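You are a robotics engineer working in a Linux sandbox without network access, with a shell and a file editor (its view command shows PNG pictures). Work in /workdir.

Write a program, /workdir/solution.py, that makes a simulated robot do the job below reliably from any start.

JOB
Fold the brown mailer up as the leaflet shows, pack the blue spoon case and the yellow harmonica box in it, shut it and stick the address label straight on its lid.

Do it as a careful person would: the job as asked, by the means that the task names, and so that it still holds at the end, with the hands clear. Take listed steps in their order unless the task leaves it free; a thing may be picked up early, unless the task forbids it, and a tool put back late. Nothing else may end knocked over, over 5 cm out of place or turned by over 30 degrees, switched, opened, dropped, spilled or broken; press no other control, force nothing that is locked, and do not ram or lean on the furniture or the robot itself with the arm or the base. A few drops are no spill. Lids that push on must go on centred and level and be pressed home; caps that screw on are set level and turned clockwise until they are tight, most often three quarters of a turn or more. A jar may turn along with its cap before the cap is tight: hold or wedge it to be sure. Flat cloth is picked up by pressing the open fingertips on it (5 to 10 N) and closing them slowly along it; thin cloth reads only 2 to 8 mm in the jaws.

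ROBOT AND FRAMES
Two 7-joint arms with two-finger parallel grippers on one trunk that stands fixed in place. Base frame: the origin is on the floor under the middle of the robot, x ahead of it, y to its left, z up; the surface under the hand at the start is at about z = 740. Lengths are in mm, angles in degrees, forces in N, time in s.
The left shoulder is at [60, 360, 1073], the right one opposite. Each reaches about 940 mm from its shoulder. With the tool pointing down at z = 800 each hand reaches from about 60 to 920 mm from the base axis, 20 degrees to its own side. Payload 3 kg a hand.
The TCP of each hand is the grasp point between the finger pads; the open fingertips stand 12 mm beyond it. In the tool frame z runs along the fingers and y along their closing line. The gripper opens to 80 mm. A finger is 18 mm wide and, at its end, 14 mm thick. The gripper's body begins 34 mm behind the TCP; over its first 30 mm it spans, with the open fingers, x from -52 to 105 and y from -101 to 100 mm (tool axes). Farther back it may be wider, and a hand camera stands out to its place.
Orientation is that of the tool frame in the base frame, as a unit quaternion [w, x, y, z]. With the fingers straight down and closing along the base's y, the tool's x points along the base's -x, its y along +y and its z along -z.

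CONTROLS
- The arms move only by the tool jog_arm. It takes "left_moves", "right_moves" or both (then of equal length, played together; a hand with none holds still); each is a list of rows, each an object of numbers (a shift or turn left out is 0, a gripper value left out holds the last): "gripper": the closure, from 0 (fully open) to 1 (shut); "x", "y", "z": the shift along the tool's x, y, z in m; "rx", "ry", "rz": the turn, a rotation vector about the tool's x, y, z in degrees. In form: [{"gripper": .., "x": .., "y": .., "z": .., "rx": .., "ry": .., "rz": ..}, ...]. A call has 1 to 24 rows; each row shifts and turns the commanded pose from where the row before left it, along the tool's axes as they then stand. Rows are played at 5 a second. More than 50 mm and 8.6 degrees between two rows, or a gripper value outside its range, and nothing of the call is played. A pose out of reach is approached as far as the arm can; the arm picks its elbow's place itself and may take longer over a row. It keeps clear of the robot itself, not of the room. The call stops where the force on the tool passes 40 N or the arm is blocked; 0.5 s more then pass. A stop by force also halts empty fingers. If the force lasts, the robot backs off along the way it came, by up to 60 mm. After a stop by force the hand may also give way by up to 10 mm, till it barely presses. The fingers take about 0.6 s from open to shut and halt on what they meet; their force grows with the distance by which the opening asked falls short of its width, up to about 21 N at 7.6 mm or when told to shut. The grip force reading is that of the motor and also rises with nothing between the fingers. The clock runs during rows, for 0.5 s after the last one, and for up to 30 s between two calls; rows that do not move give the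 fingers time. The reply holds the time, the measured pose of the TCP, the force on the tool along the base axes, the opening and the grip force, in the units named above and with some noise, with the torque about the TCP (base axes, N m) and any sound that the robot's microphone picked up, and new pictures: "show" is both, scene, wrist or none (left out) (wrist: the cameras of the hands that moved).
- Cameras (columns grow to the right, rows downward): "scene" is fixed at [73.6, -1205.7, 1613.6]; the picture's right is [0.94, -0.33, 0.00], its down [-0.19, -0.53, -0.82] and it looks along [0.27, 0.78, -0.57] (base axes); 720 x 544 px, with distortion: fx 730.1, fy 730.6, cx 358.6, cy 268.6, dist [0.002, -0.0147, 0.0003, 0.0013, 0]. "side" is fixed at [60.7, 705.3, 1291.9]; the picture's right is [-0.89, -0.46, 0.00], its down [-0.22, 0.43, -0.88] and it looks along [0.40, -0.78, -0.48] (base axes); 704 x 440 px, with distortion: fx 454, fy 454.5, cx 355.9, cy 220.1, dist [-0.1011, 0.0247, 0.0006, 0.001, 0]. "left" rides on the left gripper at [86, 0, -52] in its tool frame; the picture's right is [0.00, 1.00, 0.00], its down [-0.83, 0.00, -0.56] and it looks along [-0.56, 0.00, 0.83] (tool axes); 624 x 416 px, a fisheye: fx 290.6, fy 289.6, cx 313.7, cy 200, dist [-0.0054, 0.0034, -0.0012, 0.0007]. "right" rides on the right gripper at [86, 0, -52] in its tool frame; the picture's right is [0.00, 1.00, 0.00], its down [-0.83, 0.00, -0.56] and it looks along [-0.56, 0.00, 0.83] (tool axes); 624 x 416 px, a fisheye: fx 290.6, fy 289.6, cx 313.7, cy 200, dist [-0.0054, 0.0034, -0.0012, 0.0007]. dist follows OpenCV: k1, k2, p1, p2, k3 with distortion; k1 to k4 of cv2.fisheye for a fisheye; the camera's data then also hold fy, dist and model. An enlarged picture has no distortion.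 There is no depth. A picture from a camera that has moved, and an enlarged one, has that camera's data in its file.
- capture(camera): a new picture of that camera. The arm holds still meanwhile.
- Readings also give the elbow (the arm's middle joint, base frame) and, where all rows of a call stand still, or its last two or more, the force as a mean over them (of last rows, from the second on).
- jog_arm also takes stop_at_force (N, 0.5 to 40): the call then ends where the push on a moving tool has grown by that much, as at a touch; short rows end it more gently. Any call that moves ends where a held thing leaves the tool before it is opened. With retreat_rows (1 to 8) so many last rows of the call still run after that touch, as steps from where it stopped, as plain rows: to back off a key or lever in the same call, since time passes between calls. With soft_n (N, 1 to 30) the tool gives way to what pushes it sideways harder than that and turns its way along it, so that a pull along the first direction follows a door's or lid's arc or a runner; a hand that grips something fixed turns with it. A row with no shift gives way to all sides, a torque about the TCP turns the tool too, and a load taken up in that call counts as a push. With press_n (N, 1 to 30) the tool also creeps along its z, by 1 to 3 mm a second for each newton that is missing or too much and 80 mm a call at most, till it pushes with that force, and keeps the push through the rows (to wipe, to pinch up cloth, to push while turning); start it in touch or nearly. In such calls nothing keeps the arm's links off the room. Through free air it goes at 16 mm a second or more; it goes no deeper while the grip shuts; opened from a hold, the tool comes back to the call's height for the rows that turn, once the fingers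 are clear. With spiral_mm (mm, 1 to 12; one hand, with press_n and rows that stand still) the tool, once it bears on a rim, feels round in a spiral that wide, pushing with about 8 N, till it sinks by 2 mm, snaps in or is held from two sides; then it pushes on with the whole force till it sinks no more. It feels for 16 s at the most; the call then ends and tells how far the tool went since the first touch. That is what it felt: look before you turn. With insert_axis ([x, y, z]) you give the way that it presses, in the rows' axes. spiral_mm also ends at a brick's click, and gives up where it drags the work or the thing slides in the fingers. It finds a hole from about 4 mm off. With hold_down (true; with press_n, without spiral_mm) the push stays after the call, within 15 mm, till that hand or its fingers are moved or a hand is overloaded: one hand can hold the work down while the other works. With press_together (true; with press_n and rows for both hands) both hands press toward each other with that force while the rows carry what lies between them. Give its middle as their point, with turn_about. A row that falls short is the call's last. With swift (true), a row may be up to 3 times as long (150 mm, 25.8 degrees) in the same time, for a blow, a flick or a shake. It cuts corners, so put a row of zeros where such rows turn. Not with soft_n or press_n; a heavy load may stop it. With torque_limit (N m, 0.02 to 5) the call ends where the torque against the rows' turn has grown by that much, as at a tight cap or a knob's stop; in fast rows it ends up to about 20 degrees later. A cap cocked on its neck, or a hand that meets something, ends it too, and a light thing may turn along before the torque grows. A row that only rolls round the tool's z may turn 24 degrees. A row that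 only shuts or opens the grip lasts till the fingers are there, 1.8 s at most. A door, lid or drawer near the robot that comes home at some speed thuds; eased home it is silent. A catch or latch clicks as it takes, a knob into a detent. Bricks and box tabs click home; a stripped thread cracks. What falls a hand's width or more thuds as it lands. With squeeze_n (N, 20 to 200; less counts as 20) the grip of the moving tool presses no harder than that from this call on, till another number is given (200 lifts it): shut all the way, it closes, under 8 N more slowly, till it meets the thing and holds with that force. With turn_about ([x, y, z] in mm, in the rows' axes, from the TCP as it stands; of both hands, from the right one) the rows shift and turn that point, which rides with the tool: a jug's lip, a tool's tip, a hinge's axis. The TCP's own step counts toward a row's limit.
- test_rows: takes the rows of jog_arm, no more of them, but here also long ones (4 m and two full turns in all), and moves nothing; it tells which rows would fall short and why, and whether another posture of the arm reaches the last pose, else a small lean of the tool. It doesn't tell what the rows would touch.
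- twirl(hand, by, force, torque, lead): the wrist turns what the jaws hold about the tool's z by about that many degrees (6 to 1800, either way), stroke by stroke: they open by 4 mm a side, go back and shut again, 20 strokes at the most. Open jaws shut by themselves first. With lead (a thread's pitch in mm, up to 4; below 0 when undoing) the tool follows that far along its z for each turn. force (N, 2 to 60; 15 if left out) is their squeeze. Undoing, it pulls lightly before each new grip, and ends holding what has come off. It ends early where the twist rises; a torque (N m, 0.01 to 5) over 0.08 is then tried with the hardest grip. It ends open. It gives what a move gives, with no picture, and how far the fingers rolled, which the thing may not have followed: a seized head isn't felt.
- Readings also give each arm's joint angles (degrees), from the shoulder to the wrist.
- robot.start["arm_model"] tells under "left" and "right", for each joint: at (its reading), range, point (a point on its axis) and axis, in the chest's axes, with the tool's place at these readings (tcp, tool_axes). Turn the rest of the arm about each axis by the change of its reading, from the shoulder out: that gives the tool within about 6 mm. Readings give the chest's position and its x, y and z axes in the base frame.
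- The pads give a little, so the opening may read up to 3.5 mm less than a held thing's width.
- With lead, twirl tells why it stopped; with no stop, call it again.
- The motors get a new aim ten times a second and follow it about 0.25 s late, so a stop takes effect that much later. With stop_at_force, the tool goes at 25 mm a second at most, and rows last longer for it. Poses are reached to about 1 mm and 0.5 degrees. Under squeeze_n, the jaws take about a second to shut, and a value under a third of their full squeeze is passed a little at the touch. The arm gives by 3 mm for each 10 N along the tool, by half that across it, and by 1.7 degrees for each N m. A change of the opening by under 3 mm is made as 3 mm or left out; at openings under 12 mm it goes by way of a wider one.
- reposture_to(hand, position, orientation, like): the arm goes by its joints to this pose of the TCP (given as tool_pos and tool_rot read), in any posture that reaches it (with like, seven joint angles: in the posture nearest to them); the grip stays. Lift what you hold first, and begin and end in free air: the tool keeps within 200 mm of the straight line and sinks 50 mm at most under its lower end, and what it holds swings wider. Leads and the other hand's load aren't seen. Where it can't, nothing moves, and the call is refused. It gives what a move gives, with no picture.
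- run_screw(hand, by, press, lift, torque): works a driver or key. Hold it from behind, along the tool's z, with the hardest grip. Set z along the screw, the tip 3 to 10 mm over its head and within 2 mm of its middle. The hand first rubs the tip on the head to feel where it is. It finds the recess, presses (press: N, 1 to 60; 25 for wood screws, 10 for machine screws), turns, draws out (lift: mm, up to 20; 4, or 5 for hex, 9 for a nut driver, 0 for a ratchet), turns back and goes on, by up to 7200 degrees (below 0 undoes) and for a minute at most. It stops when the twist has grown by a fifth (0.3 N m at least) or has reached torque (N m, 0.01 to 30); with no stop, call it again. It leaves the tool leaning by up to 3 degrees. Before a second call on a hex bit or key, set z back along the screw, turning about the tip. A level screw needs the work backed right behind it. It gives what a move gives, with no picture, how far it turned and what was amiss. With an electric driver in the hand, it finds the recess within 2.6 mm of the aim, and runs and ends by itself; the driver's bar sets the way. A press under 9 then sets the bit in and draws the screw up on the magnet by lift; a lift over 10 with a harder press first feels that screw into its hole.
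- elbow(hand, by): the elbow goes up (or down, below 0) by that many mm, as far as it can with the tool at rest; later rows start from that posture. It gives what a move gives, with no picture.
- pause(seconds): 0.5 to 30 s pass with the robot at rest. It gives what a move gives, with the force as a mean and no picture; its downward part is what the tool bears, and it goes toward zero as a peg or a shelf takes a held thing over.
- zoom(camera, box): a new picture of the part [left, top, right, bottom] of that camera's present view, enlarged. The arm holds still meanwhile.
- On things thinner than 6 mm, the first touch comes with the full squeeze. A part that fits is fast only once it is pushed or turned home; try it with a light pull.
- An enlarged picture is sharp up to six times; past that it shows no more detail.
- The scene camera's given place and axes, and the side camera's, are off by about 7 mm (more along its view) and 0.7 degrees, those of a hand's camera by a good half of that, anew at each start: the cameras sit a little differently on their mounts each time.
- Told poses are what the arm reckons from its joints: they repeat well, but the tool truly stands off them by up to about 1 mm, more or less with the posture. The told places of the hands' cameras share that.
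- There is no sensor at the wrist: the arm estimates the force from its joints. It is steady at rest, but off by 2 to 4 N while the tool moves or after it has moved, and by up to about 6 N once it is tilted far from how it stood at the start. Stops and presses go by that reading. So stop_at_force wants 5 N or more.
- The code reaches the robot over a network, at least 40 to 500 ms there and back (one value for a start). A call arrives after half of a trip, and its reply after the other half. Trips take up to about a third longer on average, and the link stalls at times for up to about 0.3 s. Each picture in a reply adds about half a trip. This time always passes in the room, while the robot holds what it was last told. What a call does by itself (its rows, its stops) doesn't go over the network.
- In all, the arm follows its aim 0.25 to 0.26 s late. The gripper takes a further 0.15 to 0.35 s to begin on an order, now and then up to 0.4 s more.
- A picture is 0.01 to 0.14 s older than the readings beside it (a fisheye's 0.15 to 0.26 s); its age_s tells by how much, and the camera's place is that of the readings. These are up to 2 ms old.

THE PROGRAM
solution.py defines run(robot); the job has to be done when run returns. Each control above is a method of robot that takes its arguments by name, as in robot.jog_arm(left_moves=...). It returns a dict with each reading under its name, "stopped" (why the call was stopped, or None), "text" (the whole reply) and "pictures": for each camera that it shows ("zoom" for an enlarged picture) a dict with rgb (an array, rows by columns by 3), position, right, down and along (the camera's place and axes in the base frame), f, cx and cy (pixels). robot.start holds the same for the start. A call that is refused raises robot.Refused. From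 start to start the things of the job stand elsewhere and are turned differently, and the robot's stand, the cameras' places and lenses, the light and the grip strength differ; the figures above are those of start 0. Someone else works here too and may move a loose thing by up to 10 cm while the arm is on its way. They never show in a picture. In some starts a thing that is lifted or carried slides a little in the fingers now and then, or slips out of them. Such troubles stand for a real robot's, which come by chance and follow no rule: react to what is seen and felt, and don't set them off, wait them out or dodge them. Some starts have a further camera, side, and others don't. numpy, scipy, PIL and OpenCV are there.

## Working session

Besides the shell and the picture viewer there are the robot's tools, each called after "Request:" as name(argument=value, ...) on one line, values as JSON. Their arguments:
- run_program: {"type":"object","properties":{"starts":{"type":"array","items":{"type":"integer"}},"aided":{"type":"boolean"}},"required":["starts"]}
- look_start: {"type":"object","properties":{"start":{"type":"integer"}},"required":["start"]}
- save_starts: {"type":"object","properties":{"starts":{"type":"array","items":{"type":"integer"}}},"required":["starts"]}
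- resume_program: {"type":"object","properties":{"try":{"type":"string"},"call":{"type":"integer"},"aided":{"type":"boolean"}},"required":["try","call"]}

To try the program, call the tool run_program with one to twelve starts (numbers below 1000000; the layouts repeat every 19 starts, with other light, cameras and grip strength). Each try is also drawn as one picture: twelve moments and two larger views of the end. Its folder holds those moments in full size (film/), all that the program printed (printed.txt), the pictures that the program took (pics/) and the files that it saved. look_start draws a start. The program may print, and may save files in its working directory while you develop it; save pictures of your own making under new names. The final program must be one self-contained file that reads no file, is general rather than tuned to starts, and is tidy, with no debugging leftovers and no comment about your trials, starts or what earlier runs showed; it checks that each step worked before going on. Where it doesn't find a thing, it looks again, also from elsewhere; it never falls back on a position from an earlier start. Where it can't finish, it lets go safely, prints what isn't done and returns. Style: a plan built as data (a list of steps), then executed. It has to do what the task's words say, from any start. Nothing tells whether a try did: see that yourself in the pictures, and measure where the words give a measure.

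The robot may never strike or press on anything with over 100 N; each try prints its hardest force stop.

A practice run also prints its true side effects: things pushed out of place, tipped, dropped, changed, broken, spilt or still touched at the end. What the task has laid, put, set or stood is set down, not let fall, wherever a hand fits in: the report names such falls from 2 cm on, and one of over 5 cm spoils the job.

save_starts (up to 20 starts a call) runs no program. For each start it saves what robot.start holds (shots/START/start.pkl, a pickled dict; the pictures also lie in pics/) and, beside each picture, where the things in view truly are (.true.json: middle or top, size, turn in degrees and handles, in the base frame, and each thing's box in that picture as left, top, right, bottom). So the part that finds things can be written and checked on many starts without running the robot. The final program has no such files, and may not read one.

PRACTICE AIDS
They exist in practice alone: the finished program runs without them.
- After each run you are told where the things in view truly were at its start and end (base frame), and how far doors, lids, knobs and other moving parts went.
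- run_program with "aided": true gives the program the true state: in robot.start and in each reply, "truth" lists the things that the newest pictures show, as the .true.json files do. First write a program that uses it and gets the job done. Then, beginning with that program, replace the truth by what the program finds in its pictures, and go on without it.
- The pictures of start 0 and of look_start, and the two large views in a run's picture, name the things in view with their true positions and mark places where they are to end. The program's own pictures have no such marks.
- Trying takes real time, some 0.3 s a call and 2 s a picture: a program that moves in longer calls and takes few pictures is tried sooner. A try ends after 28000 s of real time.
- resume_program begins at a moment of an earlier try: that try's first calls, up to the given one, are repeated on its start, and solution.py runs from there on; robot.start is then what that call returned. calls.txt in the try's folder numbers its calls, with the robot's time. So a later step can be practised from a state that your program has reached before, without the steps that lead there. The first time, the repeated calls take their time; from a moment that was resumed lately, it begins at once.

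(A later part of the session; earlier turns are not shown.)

```bash
cd /workdir && cat v2/c_sight.py
```

```text
# ---------------------------------------------------------------- shapes

Panel = namedtuple("Panel", "outline parent point axis", defaults=(None, None, None))


class Shape:
    """Flat panels joined by creases. They stand out in `tint`: shares of red, green and blue, and a cap."""

    def __init__(self, name, tint, panels, thickness=0.0):
        self.name, self.tint, self.thickness = name, tint, thickness
        self.panels = {key: panel._replace(outline=self.dotted(panel.outline)) for key, panel in panels.items()}
        self.owner = np.concatenate([[key] * len(panel.outline) for key, panel in self.panels.items()])

    @staticmethod
    def dotted(corners):
        corners = np.array(corners, float)
        sides = zip(corners, np.roll(corners, -1, 0))
        return np.array([a + (b - a) * t for a, b in sides for t in span(0, 1, 5 / np.linalg.norm(b - a))[:-1]])

    def loops(self, frame, bends, eye):
        """Each panel's outline in the room, on the face that is turned toward the eye."""
        placed, loops = {None: (frame.R, frame.origin)}, []
        for key, panel in self.panels.items():
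            R, shift = placed[panel.parent]
            if bends.get(key):
                bend = turn(*np.multiply(panel.axis, bends[key]))
                R, shift = R @ bend, shift + R @ (panel.point - bend @ panel.point)
            placed[key] = R, shift
            loop = panel.outline @ R.T + shift
            loops.append(loop + R[:, 2] * math.copysign(self.thickness / 2, (eye - loop[0]) @ R[:, 2]))
        return loops


def oblong(u0, u1, v0, v1):
    return [(u0, v0), (u1, v0), (u1, v1), (u0, v1)]


def mailer_panels():
    def across(outline, parent, v):
        return Panel([(a, b, BOARD / 2) for a, b in outline], parent, (0, v, BOARD / 2), (np.sign(v), 0, 0))

    def along(side, outline, parent, u):
        return Panel([(side * a, b, BOARD / 2) for a, b in outline], parent, (side * u, 0, BOARD / 2), (0, -side, 0))

    notch = [(10 * cos(a), 10 * sin(a) - 123) for a in (180, 135, 90, 45, 0)]
    corner = [(88, 247.7), (88, 278), (85, 288.5), (77, 296.5), (66, 299.2)]
    ear = [(100, 66), (160, 66), (160, 104.3), (133, 120.5), (100, 121)]
    tab = [(169.1, 61), (226, 59), (226, 45), (229, 45), (229, 22), (226, 22)]
    wing = [(92, 240.2), (142, 222.2), (142, 182), (138, 169.5), (126.3, 150), (112, 133), (92, 126)]
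    panels = {
        "base": across(oblong(-103.3, 103.3, -64, 64), None, 0),
        "front": across([(-100, -123), *notch, (100, -123), (100, -64), (-100, -64)], "base", -64),
        "back": across(oblong(-100, 100, 64, 123), "base", 64),
        "lid": across(oblong(-92, 92, 123, 247.7), "back", 123),
        "tuck": across(corner + [(-a, b) for a, b in corner[::-1]], "lid", 247.7)}
    for side, name in NAME.items():
        panels.update({
            name + " front ear": along(side, [(a, -b) for a, b in ear], "front", 100),
            name + " back ear": along(side, ear, "back", 100),
            name + " wall": along(side, oblong(103.3, 162.3, -66, 66), "base", 103.3),
            name + " top": along(side, oblong(162.3, 169.1, -61, 61), name + " wall", 162.3),
            name + " inner": along(side, tab + [(a, -b) for a, b in tab[::-1]], name + " top", 169.1),
            name + " wing": along(side, wing, "lid", 92)})
    return panels


def block(name, tint, length, width, height=0.0):
    plan = oblong(-length / 2, length / 2, -width / 2, width / 2)
    faces = {"top": Panel([(u, v, height) for u, v in plan])}
    for k in range(4 if height else 0):
        a, b = plan[k - 1], plan[k]
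        faces[f"side {k}"] = Panel([(*a, 0), (*b, 0), (*b, height), (*a, height)])
    shape = Shape(name, tint, faces)
    shape.width, shape.height = width, height
    return shape


MAILER = Shape("the mailer", (1.0, -0.85, 0.0, 60), mailer_panels(), BOARD)
SPOON_CASE = block("the spoon case", (-1.0, 0.0, 1.0, 25), 120, 42, 22)
HARMONICA_BOX = block("the harmonica box", (0.0, 1.0, -0.7, 255), 110, 34, 24)
LABEL = block("the label", (0.0, 0.0, 1.0, 255), 66, 95)


# ---------------------------------------------------------------- sight

Fit = namedtuple("Fit", "frame bends support")


class View:
    """One picture of a hand's fisheye; `trims` holds each camera's offset from its told place."""

    def __init__(self, picture, side, trims):
        self.lens, self.side, self.trims = picture, side, trims
        self.rgb = cv2.GaussianBlur(np.asarray(picture["rgb"], np.float32), (0, 0), 0.6)
        self.axes = np.column_stack([picture[key] for key in ("right", "down", "along")])
        self.eye = np.array(picture["position"], float)

    def pixels(self, points):
        trim = self.trims[self.side]
        x, y, z = np.moveaxis(((points - self.eye) @ self.axes - trim[:3]) @ turn(*trim[3:]), -1, 0)
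        off = np.hypot(x, y) + 1e-9
        angle = np.minimum(np.arctan2(off, z), 1.6)
        scale = angle * np.polyval([*self.lens["dist"][::-1], 1], angle ** 2) / off
        return np.stack([self.lens["cx"] + self.lens["f"] * x * scale,
                         self.lens["cy"] + self.lens["fy"] * y * scale], -1)

    @staticmethod
    def sample(image, pixels):
        pixels = pixels.astype(np.float32)
        return cv2.remap(image, pixels[..., 0], pixels[..., 1], cv2.INTER_LINEAR, borderValue=(np.nan,) * 3)

    def tinted(self, shape):
        """The picture in the shape's tint, with print and creases smoothed away."""
        image = np.clip(self.rgb @ np.float32(shape.tint[:3]), 0, shape.tint[3])
        return cv2.morphologyEx(image, cv2.MORPH_CLOSE, np.ones((7, 7), np.uint8))

    def surfaces(self, mailer):
        """1 where the picture shows card, -1 where it shows the table, whose colour is taken beside the mailer."""
        red, green, blue = np.moveaxis(cv2.GaussianBlur(self.rgb, (0, 0), 1.0) + 4, -1, 0)
        warmth, chill = np.log(red / green), np.log(blue / green)
        beside = cv2.dilate(mailer, np.ones((31, 31))) > cv2.dilate(mailer, np.ones((9, 9)))
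        if not beside.any():
            return 0 * mailer
        warmth, chill = warmth - np.percentile(warmth[beside], 35), chill - np.median(chill[beside])
        burnt = red > 0.92 * np.percentile(red, 99.8)
        table = (warmth < 0.07) & (chill < 0.2) & ~burnt
        card = (burnt | (warmth > 0.17)) & (warmth < 0.6) & (chill < 0.1)
        return np.float32(card) - table

    def cover(self, loops):
        mask = np.zeros(self.rgb.shape[:2], np.uint8)
        for loop in loops:
            cv2.fillPoly(mask, [np.round(self.pixels(loop) * 8).astype(np.int32)], 1, shift=3)
        return mask.astype(np.float32)

    def edges(self, shape, frame, bends, reach):
        """For the shape's silhouette: its points' numbers, their normals, and the edge seen near each."""
        loops = shape.loops(frame, bends, self.eye)
        rings = [self.pixels(loop) for loop in loops]
        spots = np.concatenate(rings)
        normals = np.concatenate([np.roll(ring, 1, 0) - np.roll(ring, -1, 0) for ring in rings])[:, ::-1] * (1, -1)
        normals /= np.linalg.norm(normals, axis=1, keepdims=True) + 1e-9
        line = lambda steps: spots[:, None] + normals[:, None] * np.reshape(steps, (1, -1, 1))
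        covered = self.sample(self.cover(loops), line([-5, -2.5, 2.5, 5])) @ np.array([0.25, 0.25, -0.25, -0.25])
        normals *= np.sign(np.nan_to_num(covered))[:, None]
        steps = np.arange(-reach - 2, reach + 2.1, 0.5)
        profile = self.sample(self.tinted(shape), line(steps))
        drop = np.nan_to_num(profile[:, :-6] - profile[:, 6:])
        peak = np.clip(drop.argmax(1), 1, drop.shape[1] - 2)
        before, top, after = (drop[np.arange(len(drop)), peak + k] for k in (-1, 0, 1))
        found = steps[peak + 3] + 0.25 * (after - before) / np.maximum(2 * top - before - after, 1e-3)
        found[(top < 7) | (top < np.maximum(before, after))] = np.nan
        chosen = np.flatnonzero(np.abs(covered) > 0.45)
        return chosen, normals[chosen], (spots + normals * found[:, None])[chosen]


def fit(views, shape, frame, bends=None, loose=None, trim=False, reaches=(12, 8, 5, 3, 3)):
    """Lay the shape's silhouette on the pictures by its place, its turn and what is named in `loose`
    (bends, or "z" for its height, each with its spread); with `trim`, also by the cameras' offsets."""
    bends, loose = bends or {}, loose or {}
    spread = np.array([30, 30, 10, 1, *loose.values(), *([3, 3, 3, 0.4, 0.4, 0.4] * 2 if trim else [])], float)

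    def posed(x):
        change = dict(zip(loose, x[4:]))
        if trim:
            views[0].trims.update({LEFT: x[-12:-6], RIGHT: x[-6:]})
        return (frame.at(x[0], x[1], change.get("z", 0), x[2]),
                {key: bends.get(key, 0) + change.get(key, 0) for key in shape.panels})

    def misses(x):
        place = posed(x)
        return np.concatenate([((seen - view.pixels(np.concatenate(shape.loops(*place, view.eye))[chosen]))
                                * normals).sum(1) - x[3] for view, (chosen, normals, seen) in zip(views, edges)])

    x = np.zeros(len(spread))
    for reach in reaches:
        edges = [view.edges(shape, *posed(x), reach) for view in views]
        soft = reach / 4
        x = least_squares(lambda x: np.r_[soft * np.arctan(np.nan_to_num(misses(x)) / soft), x / spread],
                          x, x_scale=spread, max_nfev=8).x
    hits = np.abs(np.nan_to_num(misses(x), nan=9)) < 1.5
    owners = np.concatenate([shape.owner[chosen] for chosen, _, _ in edges])
    support = {key: hits[owners == key].mean() for key in shape.panels if (owners == key).sum() >= 5}
    return Fit(*posed(x), {**support, "all": hits.sum() / max(len(hits), 30)})


def nearby(view, shape, frame, bends):
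    """The place within 12 cm of the frame at which the shape's silhouette stands out most."""
    chosen, normals, _ = view.edges(shape, frame, bends, 2)
    points = frame.local(np.concatenate(shape.loops(frame, bends, view.eye))[chosen])
    image, astride = view.tinted(shape), normals[:, None] * [[-5], [5]]

    def contrast(place):
        return np.nansum(view.sample(image, view.pixels(place.world(points))[:, None] + astride) @ np.float32([1, -1]))

    shifts = span(-120, 120, 6)
    return max((frame.at(u, v, 0, yaw) for u, v, yaw in itertools.product(shifts, shifts, span(-18, 18, 6))),
               key=contrast)


CELL = 4.0
GRID = np.stack(np.meshgrid(np.arange(140, 1000, CELL), np.arange(-760, 640, CELL)), -1)
REACH = (GRID[..., 0] > 250) & (GRID[..., 0] < 800)


def plan_view(view, image, z):
    """The image as it falls on the level plane z above the table, over GRID."""
    return view.sample(image, view.pixels(np.dstack([GRID, np.full(GRID.shape[:2], TABLE + z)])))


def stencil(outlines, radius):
    """The outlines (x, y about the middle) drawn in cells."""
    half = math.ceil(radius / CELL)
    mask = np.zeros((2 * half + 1,) * 2, np.uint8)
    for outline in outlines:
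        cv2.fillPoly(mask, [np.round((outline[:, :2] / CELL + half) * 8).astype(np.int32)], 1, shift=3)
    return mask


def candidates(views, shape, z, period, allowed=True):
    """For each view, the place on the plane z where the shape's outline stands out most; best first."""
    flat = shape.loops(Frame(0, 0, 0), {}, UP * 2000)
    radius = np.linalg.norm(np.concatenate(flat)[:, :2], axis=1).max() + 5 * CELL
    top = np.concatenate(flat)[:, 2].max() - TABLE
    kernels = {}
    for yaw in np.arange(0, period, 6.0):
        inside = stencil([loop @ turn(z=yaw).T for loop in flat], radius)
        rim = inside - cv2.erode(inside, np.ones((9, 9), np.uint8))
        ring = cv2.dilate(inside, np.ones((7, 7), np.uint8)) - inside
        kernels[yaw] = np.float32(rim / rim.sum() - ring / ring.sum())
    found = []
    for view in views:
        image = plan_view(view, view.tinted(shape), z + top)
        seen = np.isfinite(image)
        image[~seen] = np.nanmedian(image)
        scores = {yaw: cv2.filter2D(image, -1, kernel) * (seen & allowed) for yaw, kernel in kernels.items()}
        yaw = max(scores, key=lambda yaw: scores[yaw].max())
        found.append((scores[yaw].max(), Frame(*GRID.reshape(-1, 2)[scores[yaw].argmax()], yaw, z), view))
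    return [(frame, view) for _, frame, view in sorted(found, key=lambda entry: -entry[0])]
```

```bash
cd /workdir && cat v2/f_pack.py v2/g_close.py v2/h_plan.py v2/z_dev.py; cat mk.py; cat dev/lg.py dev/tr.py
```

```text
# ---------------------------------------------------------------- the lid

LID_AT_REST = 25    # how far over level the lid stands once it has been laid back
LID_HELD = 5        # and how far while its wings are folded
OPEN_LID = {"lid": 8, "tuck": 12}


def lid_frame(box, rise):
    """The mailer's frame turned with the lid, which stands `rise` over level behind the box."""
    return box.tipped((0, 64, HINGE), u=rise)


def tuck_grip(box, side, rise, slope, width=0, out=0):
    """The jaws along the tuck flap, which stands `slope` over level."""
    flap = lid_frame(box, rise).tipped((0, 188.7, HINGE), u=slope - rise - 90)
    return flap.tool(side, (52, 188.7, HINGE + 36 + out), 0, (8, 0), width, TCP)


def take_tuck(job, side, slope):
    rise = 90 + job.bends["lid"]
    job.travel({side: tuck_grip(job.box, side, rise, slope, 70, 45)}, 210)
    job.go(side, tuck_grip(job.box, side, rise, slope, 70), step=15)
    job.grip(side, 0)
    job.wait(0.5)
    job.holds[side] = "tuck"
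    #@ job.log('tuck')
    require(1.5 < job.pose(side).width < 6, "the tuck flap is not in the jaws")
    return rise


def lay_lid_back(job):
    """Bend the lid far back, out of the way of the hands; that also creases its tuck flap."""
    carry(job, RIGHT, job.site(BOX_ROOM, 470, 0))
    rise = take_tuck(job, LEFT, 90)
    job.go(LEFT, *(tuck_grip(job.box, LEFT, a, 92) for a in span(rise, -22, 6)))
    job.wait(2)
    #@ job.log('back')
    job.go(LEFT, *(tuck_grip(job.box, LEFT, a, 92) for a in span(-22, LID_HELD, 6)))


def fold_wing(job, side):
    """The other hand holds the lid level by its tuck flap; this one folds the wing far over."""
    release(job, side)
    if job.holds[-side] != "tuck":
        rise = take_tuck(job, -side, 92)
        job.go(-side, *(tuck_grip(job.box, -side, a, 92) for a in span(rise, LID_HELD, 5)))
    lid, wing = lid_frame(job.box, LID_HELD), NAME[side] + " wing"

    def finger(u, z, lean=35):
        return lid.tool(side, (u, 142, HINGE + z), 0, (lean, 0), 0, (-9, 0, TIP))

    def fold(a):
        return finger(*arc((92, 0), 39, a), np.interp(a, [45, 110, 160], [35, 25, 5]))

    job.travel({side: finger(160, 30)}, 130)
    job.go(side, finger(155, -22), finger(128, -22), step=12)
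    job.go(side, finger(127, 0), finger(122, 26), step=6)
    job.go(side, *map(fold, span(45, 160, 8)))
    job.wait(3)
    #@ job.log('wing')
    job.go(side, *map(fold, span(150, 70, 10)), finger(160, 80, 25))
    job.bends[wing] = 95
    release(job, -side)
    job.look(loose=OPEN_LID)
    require(job.shows({wing: 95}, {wing: 30}), f"the {wing} does not stand")


# ---------------------------------------------------------------- packing

def hold_rim(job, side):
    """Steady the box under a fingertip on its side wall."""
    if job.holds[side] != "rim":
        hold = job.box.tool(side, (101, -44, RIM), 0, (38, 0), 0, (9, 0, TIP))
        job.travel({side: hold._replace(p=hold.p + 25 * UP)}, 120)
        job.press({side: hold}, 9)
        job.holds[side] = "rim"


def over(frame, height, width=80):
    """The left hand above a thing that lies along the frame's u."""
    return frame.at(0, 0, 0, wrap(frame.yaw + 60, 180) - 60 - frame.yaw).tool(LEFT, (0, 0, height), 0, width=width)


def find(job, shape):
    """Look closely at one of the goods till it is seen twice in the same place."""
    place = job.seen[shape.name]
    for _ in range(5):
        job.travel({LEFT: over(place, 110)}, 150)
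        found = detect(job.photograph(LEFT), shape, TRAY, 180, REACH)
        #@ job.spotted(shape, found)
        require(found, f"{shape.name} was not found")
        job.seen[shape.name] = found
        if np.linalg.norm(found.origin - place.origin) < 25:
            return found
        place = found
    raise Trouble(f"{shape.name} does not lie still")


def pack(job, shape, v):
    """Set one of the goods down on the box's floor, at v."""
    if job.holds[RIGHT] != "rim":
        release(job, RIGHT)
    job.look(loose=OPEN_LID)
    hold_rim(job, RIGHT)
    place = find(job, shape)
    depth = shape.height - 12

    def inside(z, width=0):
        return job.box.tool(LEFT, (0, v, BOARD + depth + z), 0, width=width)

    job.go(LEFT, over(place, shape.height + 15, shape.width + 22))
    job.go(LEFT, over(place, depth, shape.width + 22), step=12)
    job.grip(LEFT, 0)
    job.wait(0.5)
    #@ job.log('got', 0)
    require(abs(job.pose(LEFT).width - shape.width + 1) < 4, f"{shape.name} is not in the jaws")
    job.go(LEFT, job.shifted(LEFT, 25 * UP), step=10, carrying=True)
    job.travel({LEFT: inside(75)}, 90, carrying=True)
    #@ job.log('over', 0)
    job.go(LEFT, inside(25), step=10, carrying=True)
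    job.go(LEFT, inside(3), step=5, carrying=True)
    #@ job.log('down')
    job.grip(LEFT, shape.width + 5)
    job.go(LEFT, inside(20, None), step=8)
    job.go(LEFT, inside(85, None), step=15)
    #@ job.log('put'); job.spotted(shape, job.box)


def push_back(job, shape, v):
    """Slide what lies in the box to v, to make room for the fingers."""
    def fingers(v, z):
        return job.box.tool(LEFT, (0, v, z), 0, width=0)

    end = v - shape.width / 2 - 14
    job.go(LEFT, fingers(-31, 95), fingers(-31, 70))
    job.go(LEFT, fingers(-31, 19), step=10)
    job.go(LEFT, fingers(end, 19), step=4)
    #@ job.log('pushed')
    job.go(LEFT, fingers(end - 6, 19), fingers(end - 6, 100), step=15)
    #@ job.log('up'); job.spotted(shape, job.box)


# ---------------------------------------------------------------- shutting

def shut(job):
    """The right hand brings the lid over with its tuck flap bent far in, and steers the flap into the box."""
    release(job, RIGHT)
    job.look(loose=OPEN_LID)
    box = job.box
    hold_rim(job, LEFT)
    rise = take_tuck(job, RIGHT, 92)

    def raised(a, width=0, out=0):
        return tuck_grip(box, RIGHT, a, np.interp(a, [25, 100], [92, 150]), width, out)

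    def astride(v, z, width, lean=0):
        return box.tool(RIGHT, (10, v, z), 0, (5, lean), width, (0, -width / 2, TIP))

    def on_lid(past, inset, slant, width):
        """The back finger on the lid, which stands `past` beyond upright; the front one before the flap."""
        v, z = arc((64, HINGE), 124.7 - inset, 90 + past)
        return astride(v + 1.4 * cos(past), z + 1.4 * sin(past), width, 90 - past - slant)

    def backstop(v, z, u=30):
        return box.tool(LEFT, (u, v, z), 90, (0, 38), 80, (-9, 0, TIP))

    job.go(RIGHT, *map(raised, span(rise, 100, 5)))
    job.wait(2)
    #@ job.log('100')
    job.go(RIGHT, *map(raised, span(100, 70, 5)))
    job.grip(RIGHT, 60)
    job.go(RIGHT, raised(70, 60, 50))
    job.holds[RIGHT] = None
    #@ job.log('free')
    job.travel({RIGHT: astride(160, 205, 80, 40)}, 235)
    job.go(RIGHT, astride(135, 165, 80, 40), step=12)
    job.go(RIGHT, on_lid(-20, 15, 70, 80), on_lid(0, 15, 50, 80), on_lid(15, 22, 38, 80), on_lid(30, 30, 25, 80),
           on_lid(44, 47, 14, 80), step=6)
    #@ job.log('44')
    job.go(RIGHT, *(on_lid(44, 47, 14 + 22 * part, 80 - 34 * part) for part in span(0, 1, 0.1)))
    #@ job.log('folded')
    job.go(LEFT, job.shifted(LEFT, 8 * UP), box.tool(LEFT, (160, -44, 90), 0, (38, 0), 0), step=10)
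    job.holds[LEFT] = None
    job.move({LEFT: [box.tool(LEFT, (170, 130, 90), 0, (30, 0), 0)], RIGHT: [on_lid(54, 47, 36, 46)]})
    job.go(LEFT, *job.swing(LEFT, job.aim[LEFT], backstop(130, 60, 70)), backstop(110, 45))
    job.go(LEFT, backstop(66, 42), step=5)
    #@ job.log('stop')
    job.go(RIGHT, *(on_lid(a, 47, 36, 43) for a in span(54, 75, 2)))
    #@ job.log('75')
    job.go(RIGHT, *(on_lid(75 + 5 * part, 47, 36 - 30 * part, 46 + 14 * part) for part in span(0, 1, 0.1)))
    job.go(RIGHT, astride(-10, 80, 40), astride(-36, 82, 0), step=10)
    #@ job.log('sprung')
    job.go(RIGHT, astride(-36, 59.5, 0), step=1.5)
    job.wait(2)
    #@ job.log('pressed')
    job.move({RIGHT: [astride(-36, 130, 0)], LEFT: [backstop(110, 80)]}, step=10)
    job.bends.update({"lid": 90, "tuck": 90})
    job.look()
    require(job.shows({"lid": 90}, {"lid": 50}), "the lid has sprung open")


# ---------------------------------------------------------------- the label

LABEL_PLACE = 20    # the leaflet shows the label upright, this far right of the lid's middle


def label_grip(label, side, u, z, width, lean):
    """The jaws from the side over the label's free end, the lower fingertip at u, z."""
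    return label.tool(side, (u, -37, z), -90, (lean, 0), width, (0, width / 2, TIP))


def find_label(job):
    place = job.seen[LABEL.name]
    place = place.at(0, 0, 0, wrap(place.yaw - SQUARE, 180) + SQUARE - place.yaw)
    job.travel({RIGHT: place.tool(RIGHT, (0, 50, 125), -90, width=80)}, 200)
    found = detect(job.photograph(RIGHT), LABEL, FEEDER, 180, REACH)
    #@ job.spotted(LABEL, found)
    require(found, "the label was not found")
    return found.at(0, 0, 0, wrap(found.yaw - SQUARE, 180) + SQUARE - found.yaw)


def peel_label(job):
    """Take the label off its feeder; gives the hand that holds it."""
    label = find_label(job)
    wrist = label.world((190, -37, 0))
    side = RIGHT if math.hypot(wrist[0] - 60, wrist[1] + 360) > 325 else LEFT
    if side == LEFT:
        job.travel({RIGHT: Pose(np.array([450.0, -640.0, TABLE + 360]), attitude(-135), 80)}, 260)

    def jaws(u, z, width):
        return label_grip(label, side, u, z, width, 48)

    job.travel({side: jaws(60, 45, 30)}, 190)
    job.go(side, jaws(45, 9, 30), jaws(17, 3, 30), step=8)
    job.go(side, *(jaws(17, 3 + (30 - width) * 0.2, width) for width in span(24, 0, 6)))
    #@ job.log('pinch')
    job.go(side, jaws(10, 35, 0), jaws(5, 60, 0), step=3)
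    job.go(side, jaws(5, 95, 0))
    #@ job.log('peeled')
    return side


def stick_label(job):
    """One hand lays the label's free edge on the lid; the other pins it there, and then presses it on all over."""
    job.look()
    side = peel_label(job)
    spot = job.box.at(LABEL_PLACE, 1, RIM - 0.8)

    def jaws(u, z, width=0, v=0):
        return label_grip(spot.at(side * 5, v), side, u, z, 0, 32)._replace(width=width)

    def pin(v, z):
        return spot.tool(-side, (4, v, z), 90, (0, 35), 26, (9, 0, TIP))

    def dab(u, v, z):
        return spot.tool(-side, (u, v, z - 1.5 + v * 0.026), 0, width=0)

    job.travel({side: jaws(-7, 58)}, 170)
    job.travel({-side: spot.tool(-side, (200, 100, 90), 0, (10, 0))}, 150)
    job.go(-side, *job.swing(-side, job.aim[-side], pin(120, 70)))
    #@ job.log('over')
    job.go(side, jaws(-7, 44), jaws(3, 36), jaws(9, 24), step=2)
    #@ job.log('laid'); job.spotted(LABEL, spot)
    job.go(-side, pin(36, 35), pin(36, 10), step=12)
    job.press({-side: pin(36, 0)}, 10)
    job.grip(side, 8)
    job.go(side, jaws(16, 22, 8, -28), step=2)
    #@ job.log('away'); job.spotted(LABEL, spot)
    job.move({side: [jaws(30, 40, 8, -35), jaws(160, 90, 8, -35)], -side: [pin(36, 8), pin(36, 40)]}, step=15)
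    job.travel({-side: dab(0, 0, 10)}, 110)
    for u, v in itertools.product((-24, -8, 8, 24), (33, 0, -33)):
        job.go(-side, *(dab(u, v, z) for z in (5, 5, 0, -3, -3, -3, 5)))
    job.go(-side, job.shifted(-side, 60 * UP))
    job.look()
    #@ job.spotted(LABEL, spot)


# ---------------------------------------------------------------- the plan

# A step that fails is tried again, after a fresh look at the mailer and at the creases named in `loose`.
Step = namedtuple("Step", "name action arguments loose tries", defaults=((), None, 3))

PLAN = [
    Step("survey the table", survey),
    Step("lay the blank square", lay_square),
    Step("raise the front wall", raise_front, (), {"front": 30}),
    Step("crease the back wall", crease_back, (), HANGING_LID),
    Step("raise the back wall", raise_back, (), HANGING_LID),
    Step("turn in the right ears", fold_ears, (RIGHT,), HANGING_LID),
    Step("turn in the left ears", fold_ears, (LEFT,), HANGING_LID),
    Step("fold the right side", fold_first_side, (), HANGING_LID),
    Step("fold the left side", fold_second_side),
    Step("lay the lid back", lay_lid_back),
    Step("fold the right wing", fold_wing, (RIGHT,), OPEN_LID),
    Step("fold the left wing", fold_wing, (LEFT,), OPEN_LID),
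    Step("pack the spoon case", pack, (SPOON_CASE, 9), OPEN_LID),
    Step("push it to the back", push_back, (SPOON_CASE, 41), OPEN_LID),
    Step("pack the harmonica box", pack, (HARMONICA_BOX, -17), OPEN_LID),
    Step("shut the lid", shut, (), OPEN_LID, 1),
    Step("stick the label on", stick_label, (), None, 1),
]


def let_go(job):
    """Open what is shut on the mailer, and draw both hands back the way their fingers point."""
    job.settle(NAME)
    for side in NAME:
        try:
            if job.holds[side] != "rim":
                job.grip(side, min(job.pose(side).width + 20, 80))
            job.holds[side] = None
            if job.pose(side).p[2] < TABLE + 220:
                job.go(side, job.shifted(side, -70 * job.aim[side].R[:, 2]), step=10)
        except Trouble as trouble:
            print(f"the {NAME[side]} hand could not draw back: {trouble}")


def run(robot):
    job = Job(robot)
    for number, step in enumerate(PLAN):
        #@ if job.begin(number, step): continue
        for attempt in range(step.tries):
            try:
                if attempt and job.box:
                    job.look(loose=step.loose)
                step.action(job, *step.arguments)
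                break
            except Trouble as trouble:
                print(f"{step.name}: {trouble}")
                #@ job.failed()
                let_go(job)
        else:
            print("Not done:", "; ".join(rest.name for rest in PLAN[number:]))
            return
    #@ job.begin(len(PLAN), None)
    print("The mailer is folded, packed, shut and labelled.")


import json, pickle, base64, traceback
from PIL import Image
np.set_printoptions(precision=1, suppress=True, linewidth=170)
import builtins
def print(*a):
    with open('log.txt', 'a') as f: builtins.print(*a, file=f)
    t = str(a[0])
    if not t.startswith(('[', '==', '  ')): builtins.print(t[:110])
TRUE = {'the spoon case': 'blue spoon case', 'the harmonica box': 'yellow harmonica box', 'the label': 'address label'}
def ab(k):
    k = k.replace('brown mailer ', '').replace('outer wall', 'wall').replace('wall top', 'top').replace('inner wall', 'inner').replace('lid wing', 'wing').replace('tuck flap', 'tuck').replace('front wall', 'front').replace('back wall', 'back').split()
    return ''.join(w[0] for w in k[:-1]) + k[-1][:4]
class Job(Job):
    KEEP = 'aim trims holds box bends clear seen truth prev n'.split()
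    def __init__(s, robot):
        super().__init__(robot); s.truth = {}; s.prev = {}; s.n = 0; s.first = 0; s.note(robot.start); s.k = 0; s.fresh = set()
        if RESUME:
            st = pickle.loads(base64.b64decode(RESUME)); s.first = st.pop('step')
            def frame(a):
                if a is None: return None
                f = Frame(0, 0, 0); f.origin, f.R = a; return f
            st['aim'] = {k: Pose(*a) for k, a in st['aim'].items()}; st['box'] = frame(st['box']); st['seen'] = {k: frame(a) for k, a in st['seen'].items()}
            st['clear'] = np.unpackbits(st['clear'])[:GRID[..., 0].size].reshape(GRID.shape[:2]) > 0
            s.__dict__.update(st)
    def begin(s, number, step):
        if number < s.first or number > LAST + 1: return True
        if number > 0:
            st = {k: getattr(s, k) for k in s.KEEP}; raw = lambda f: f and (f.origin, f.R)
            st.update(step=number, aim={k: tuple(a) for k, a in s.aim.items()}, box=raw(s.box), seen={k: raw(f) for k, f in s.seen.items()}, clear=np.packbits(s.clear))
            pickle.dump(st, open(f'state{number}.pkl', 'wb'))
        if number > LAST or not step: return True
        print(f'== {number} {step.name} (call {s.n}, {s.state["time"]:.0f} s)')
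    def note(s, r):
        t = r.get('truth')
        if t:
            if isinstance(t, dict): t = t.get('things', t)
            for x in t: s.truth[x['name']] = dict(x, n=s.n)
    def call(s, control, **a):
        r = super().call(control, **a); s.n += 1; s.note(r)
        extra = [l for l in r['text'].split('\n') if l.strip() and not l.startswith(('truth', 'time:', 'left_', 'right_', 'chest ', 'left joints', 'right joints', 'stops so far'))]
        if extra and control not in ('capture', 'zoom', 'elbow'): print(f'  TEXT[{s.n}]', ' | '.join(extra)[:160])
        with open('trace.jsonl', 'a') as f:
            f.write(json.dumps([s.n, control, [t.name + ':' + str(t.lineno) for t in traceback.extract_stack()[-5:-1]]] + [[s.state.get(h + k) for k in ('_tool_pos', '_tool_rot', '_contact_force', '_width', '_joint angles')] for h in NAME.values()], default=lambda x: x.tolist()) + '\n')
        return r
    def changes(s):
        now = {ab(k): v['now'] for k, v in s.truth.items() if 'now' in v}
        d = {k: v for k, v in now.items() if abs(v - s.prev.get(k, 0)) > 2.5}; s.prev.update(d)
        o = ' '.join(f'{k}={v:.0f}' for k, v in d.items()); m = s.truth.get('brown mailer')
        if m and s.box and m['n'] > s.n - 3: o = 'box(%.0f %.0f %.0f|%.0f|%s) ' % (*s.box.local(np.array(m['centre'], float)), wrap(m['yaw'] - s.box.yaw), m.get('tilt')) + o
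        return o
    def log(s, tag, pic=1):
        if pic and LOGS:
            for c in ('scene', 'side')[:LOGS]:
                try: s.robot.start['pictures'][c] if not RESUME else 0; s.call('capture', camera=c)
                except (Trouble, KeyError): pass
        F = s.box
        print(f'[{s.n}] {tag:7s}', *[NAME[h][0].upper() + '(%.0f %.0f %.0f)F(%.0f %.0f %.0f)w%.0f q%.0f,%.0f,%.0f' % (*F.local(s.pose(h).p), *F.R.T @ s.force(h), s.pose(h).width, *s.joints(h)[[2, 4, 5]]) for h in NAME], s.changes())
    def fitted(s, r):
        keep, s.box = s.box, r.frame
        print(f'[{s.n}] look    sup {r.support["all"]:.2f} moved(%.0f %.0f|%.1f)' % (*keep.local(r.frame.origin)[:2], wrap(r.frame.yaw - keep.yaw)), *[f'{ab(k)}~{v:.0f}' for k, v in r.bends.items() if abs(v - s.bends.get(k, 0)) > .5], '|', s.changes()); s.box = keep
        s.overlay(MAILER, r)
    def overlay(s, shape, r):
        for view in s.views:
            im = np.ascontiguousarray(view.lens['rgb']).copy()
            for l in shape.loops(r.frame, r.bends, view.eye): cv2.polylines(im, [np.round(view.pixels(l) * 8).astype(np.int32)], True, (255, 0, 255), 1, cv2.LINE_AA, 3)
            Image.fromarray(im).save(f'fit{s.n:03d}{NAME[view.side][0]}.jpg', quality=88)
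        pickle.dump(dict(views=[(v.lens, v.side) for v in s.views], trims=s.trims, frame=(r.frame.origin, r.frame.R), bends=r.bends, truth=s.truth, shape=shape.name), open(f'fit{s.n:03d}.pkl', 'wb'))
    def spotted(s, shape, F):
        t = s.truth.get(TRUE[shape.name])
        print(f'[{s.n}] {shape.name}', 'NOT FOUND' if not F else t and 'off (%.1f %.1f %.1f|%.1f) tilt %s' % (*F.local(np.array(t['centre'], float)), wrap(t['yaw'] - F.yaw, 180), t['tilt']) or F.origin)
        if F: s.overlay(shape, Fit(F, {}, {}))
    def save_map(s): Image.fromarray(np.uint8(s.clear.T[::-1, ::-1]) * 255).save('map.png')
    def failed(s):
        print('   at', [t.name + ':' + str(t.lineno) for t in traceback.extract_tb(__import__('sys').exc_info()[2])][1:4])
        if s.box: s.log('FAILED')
#!/usr/bin/env python3
"""mk.py [final] [-l LAST] [-g LOGS] [-r RUNDIR STEP]"""
import sys,glob,re,pickle,base64
a=sys.argv[1:]; opt=lambda k,d,n=1:(a[a.index(k)+n] if k in a else d)
src=''.join(open(f).read() for f in sorted(glob.glob('/workdir/v2/[a-y]_*.py')))
if 'final' in a: src=re.sub(r'(?m)^ *#@ .*\n','',src)
else:
    R=None
    if '-r' in a:
        d=glob.glob('/workdir/runs/'+opt('-r',0))[0]; b=open(f'{d}/state{opt("-r",0,2)}.pkl','rb').read(); R=base64.b64encode(b); print('resume',d.split('/')[-1],pickle.loads(b)['n'])
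    src=src.replace('#@ ','')+f'\n\nLAST={opt("-l",99)}; LOGS={opt("-g",1)}; RESUME={R!r}\n'+open('/workdir/v2/z_dev.py').read()
compile(src,'s','exec'); open('/workdir/solution.py','w').write(src)
"""lg.py RUN FIRSTSTEP [LASTSTEP]: the log of these steps"""
import sys,glob,re
a=int(sys.argv[2]); b=int(sys.argv[3]) if len(sys.argv)>3 else a
for d in sorted(glob.glob('/workdir/runs/'+sys.argv[1])):
    print('#',d.split('/')[-1]); n=-1
    for l in open(d+'/log.txt'):
        m=re.match(r'== (\d+)',l)
        if m: n=int(m.group(1))
        if a<=n<=b: print(re.sub(' +',' ',l.rstrip())[:165])
import sys,json,glob,numpy as np
np.set_printoptions(precision=0,suppress=True,linewidth=200)
d=glob.glob('/workdir/runs/'+sys.argv[1])[0]; a,b=int(sys.argv[2]),int(sys.argv[3]); H=sys.argv[4] if len(sys.argv)>4 else 'LR'
for l in open(d+'/trace.jsonl'):
    n,c,w,L,R=json.loads(l)
    if a<=n<=b and c not in('capture',):
        print(n,c[:3],[x for x in w if x.split(':')[0] not in('move','go','call','run','<module>')][-1],*[f'{k}{np.array(X[0]).round().astype(int)} F{np.array(X[2]).round().astype(int)} w{X[3]:.0f} q{np.array(X[4]).round().astype(int)}'.replace('  ',' ').replace('  ',' ').replace('[ ','[') for k,X in (('L',L),('R',R)) if k in H])
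```

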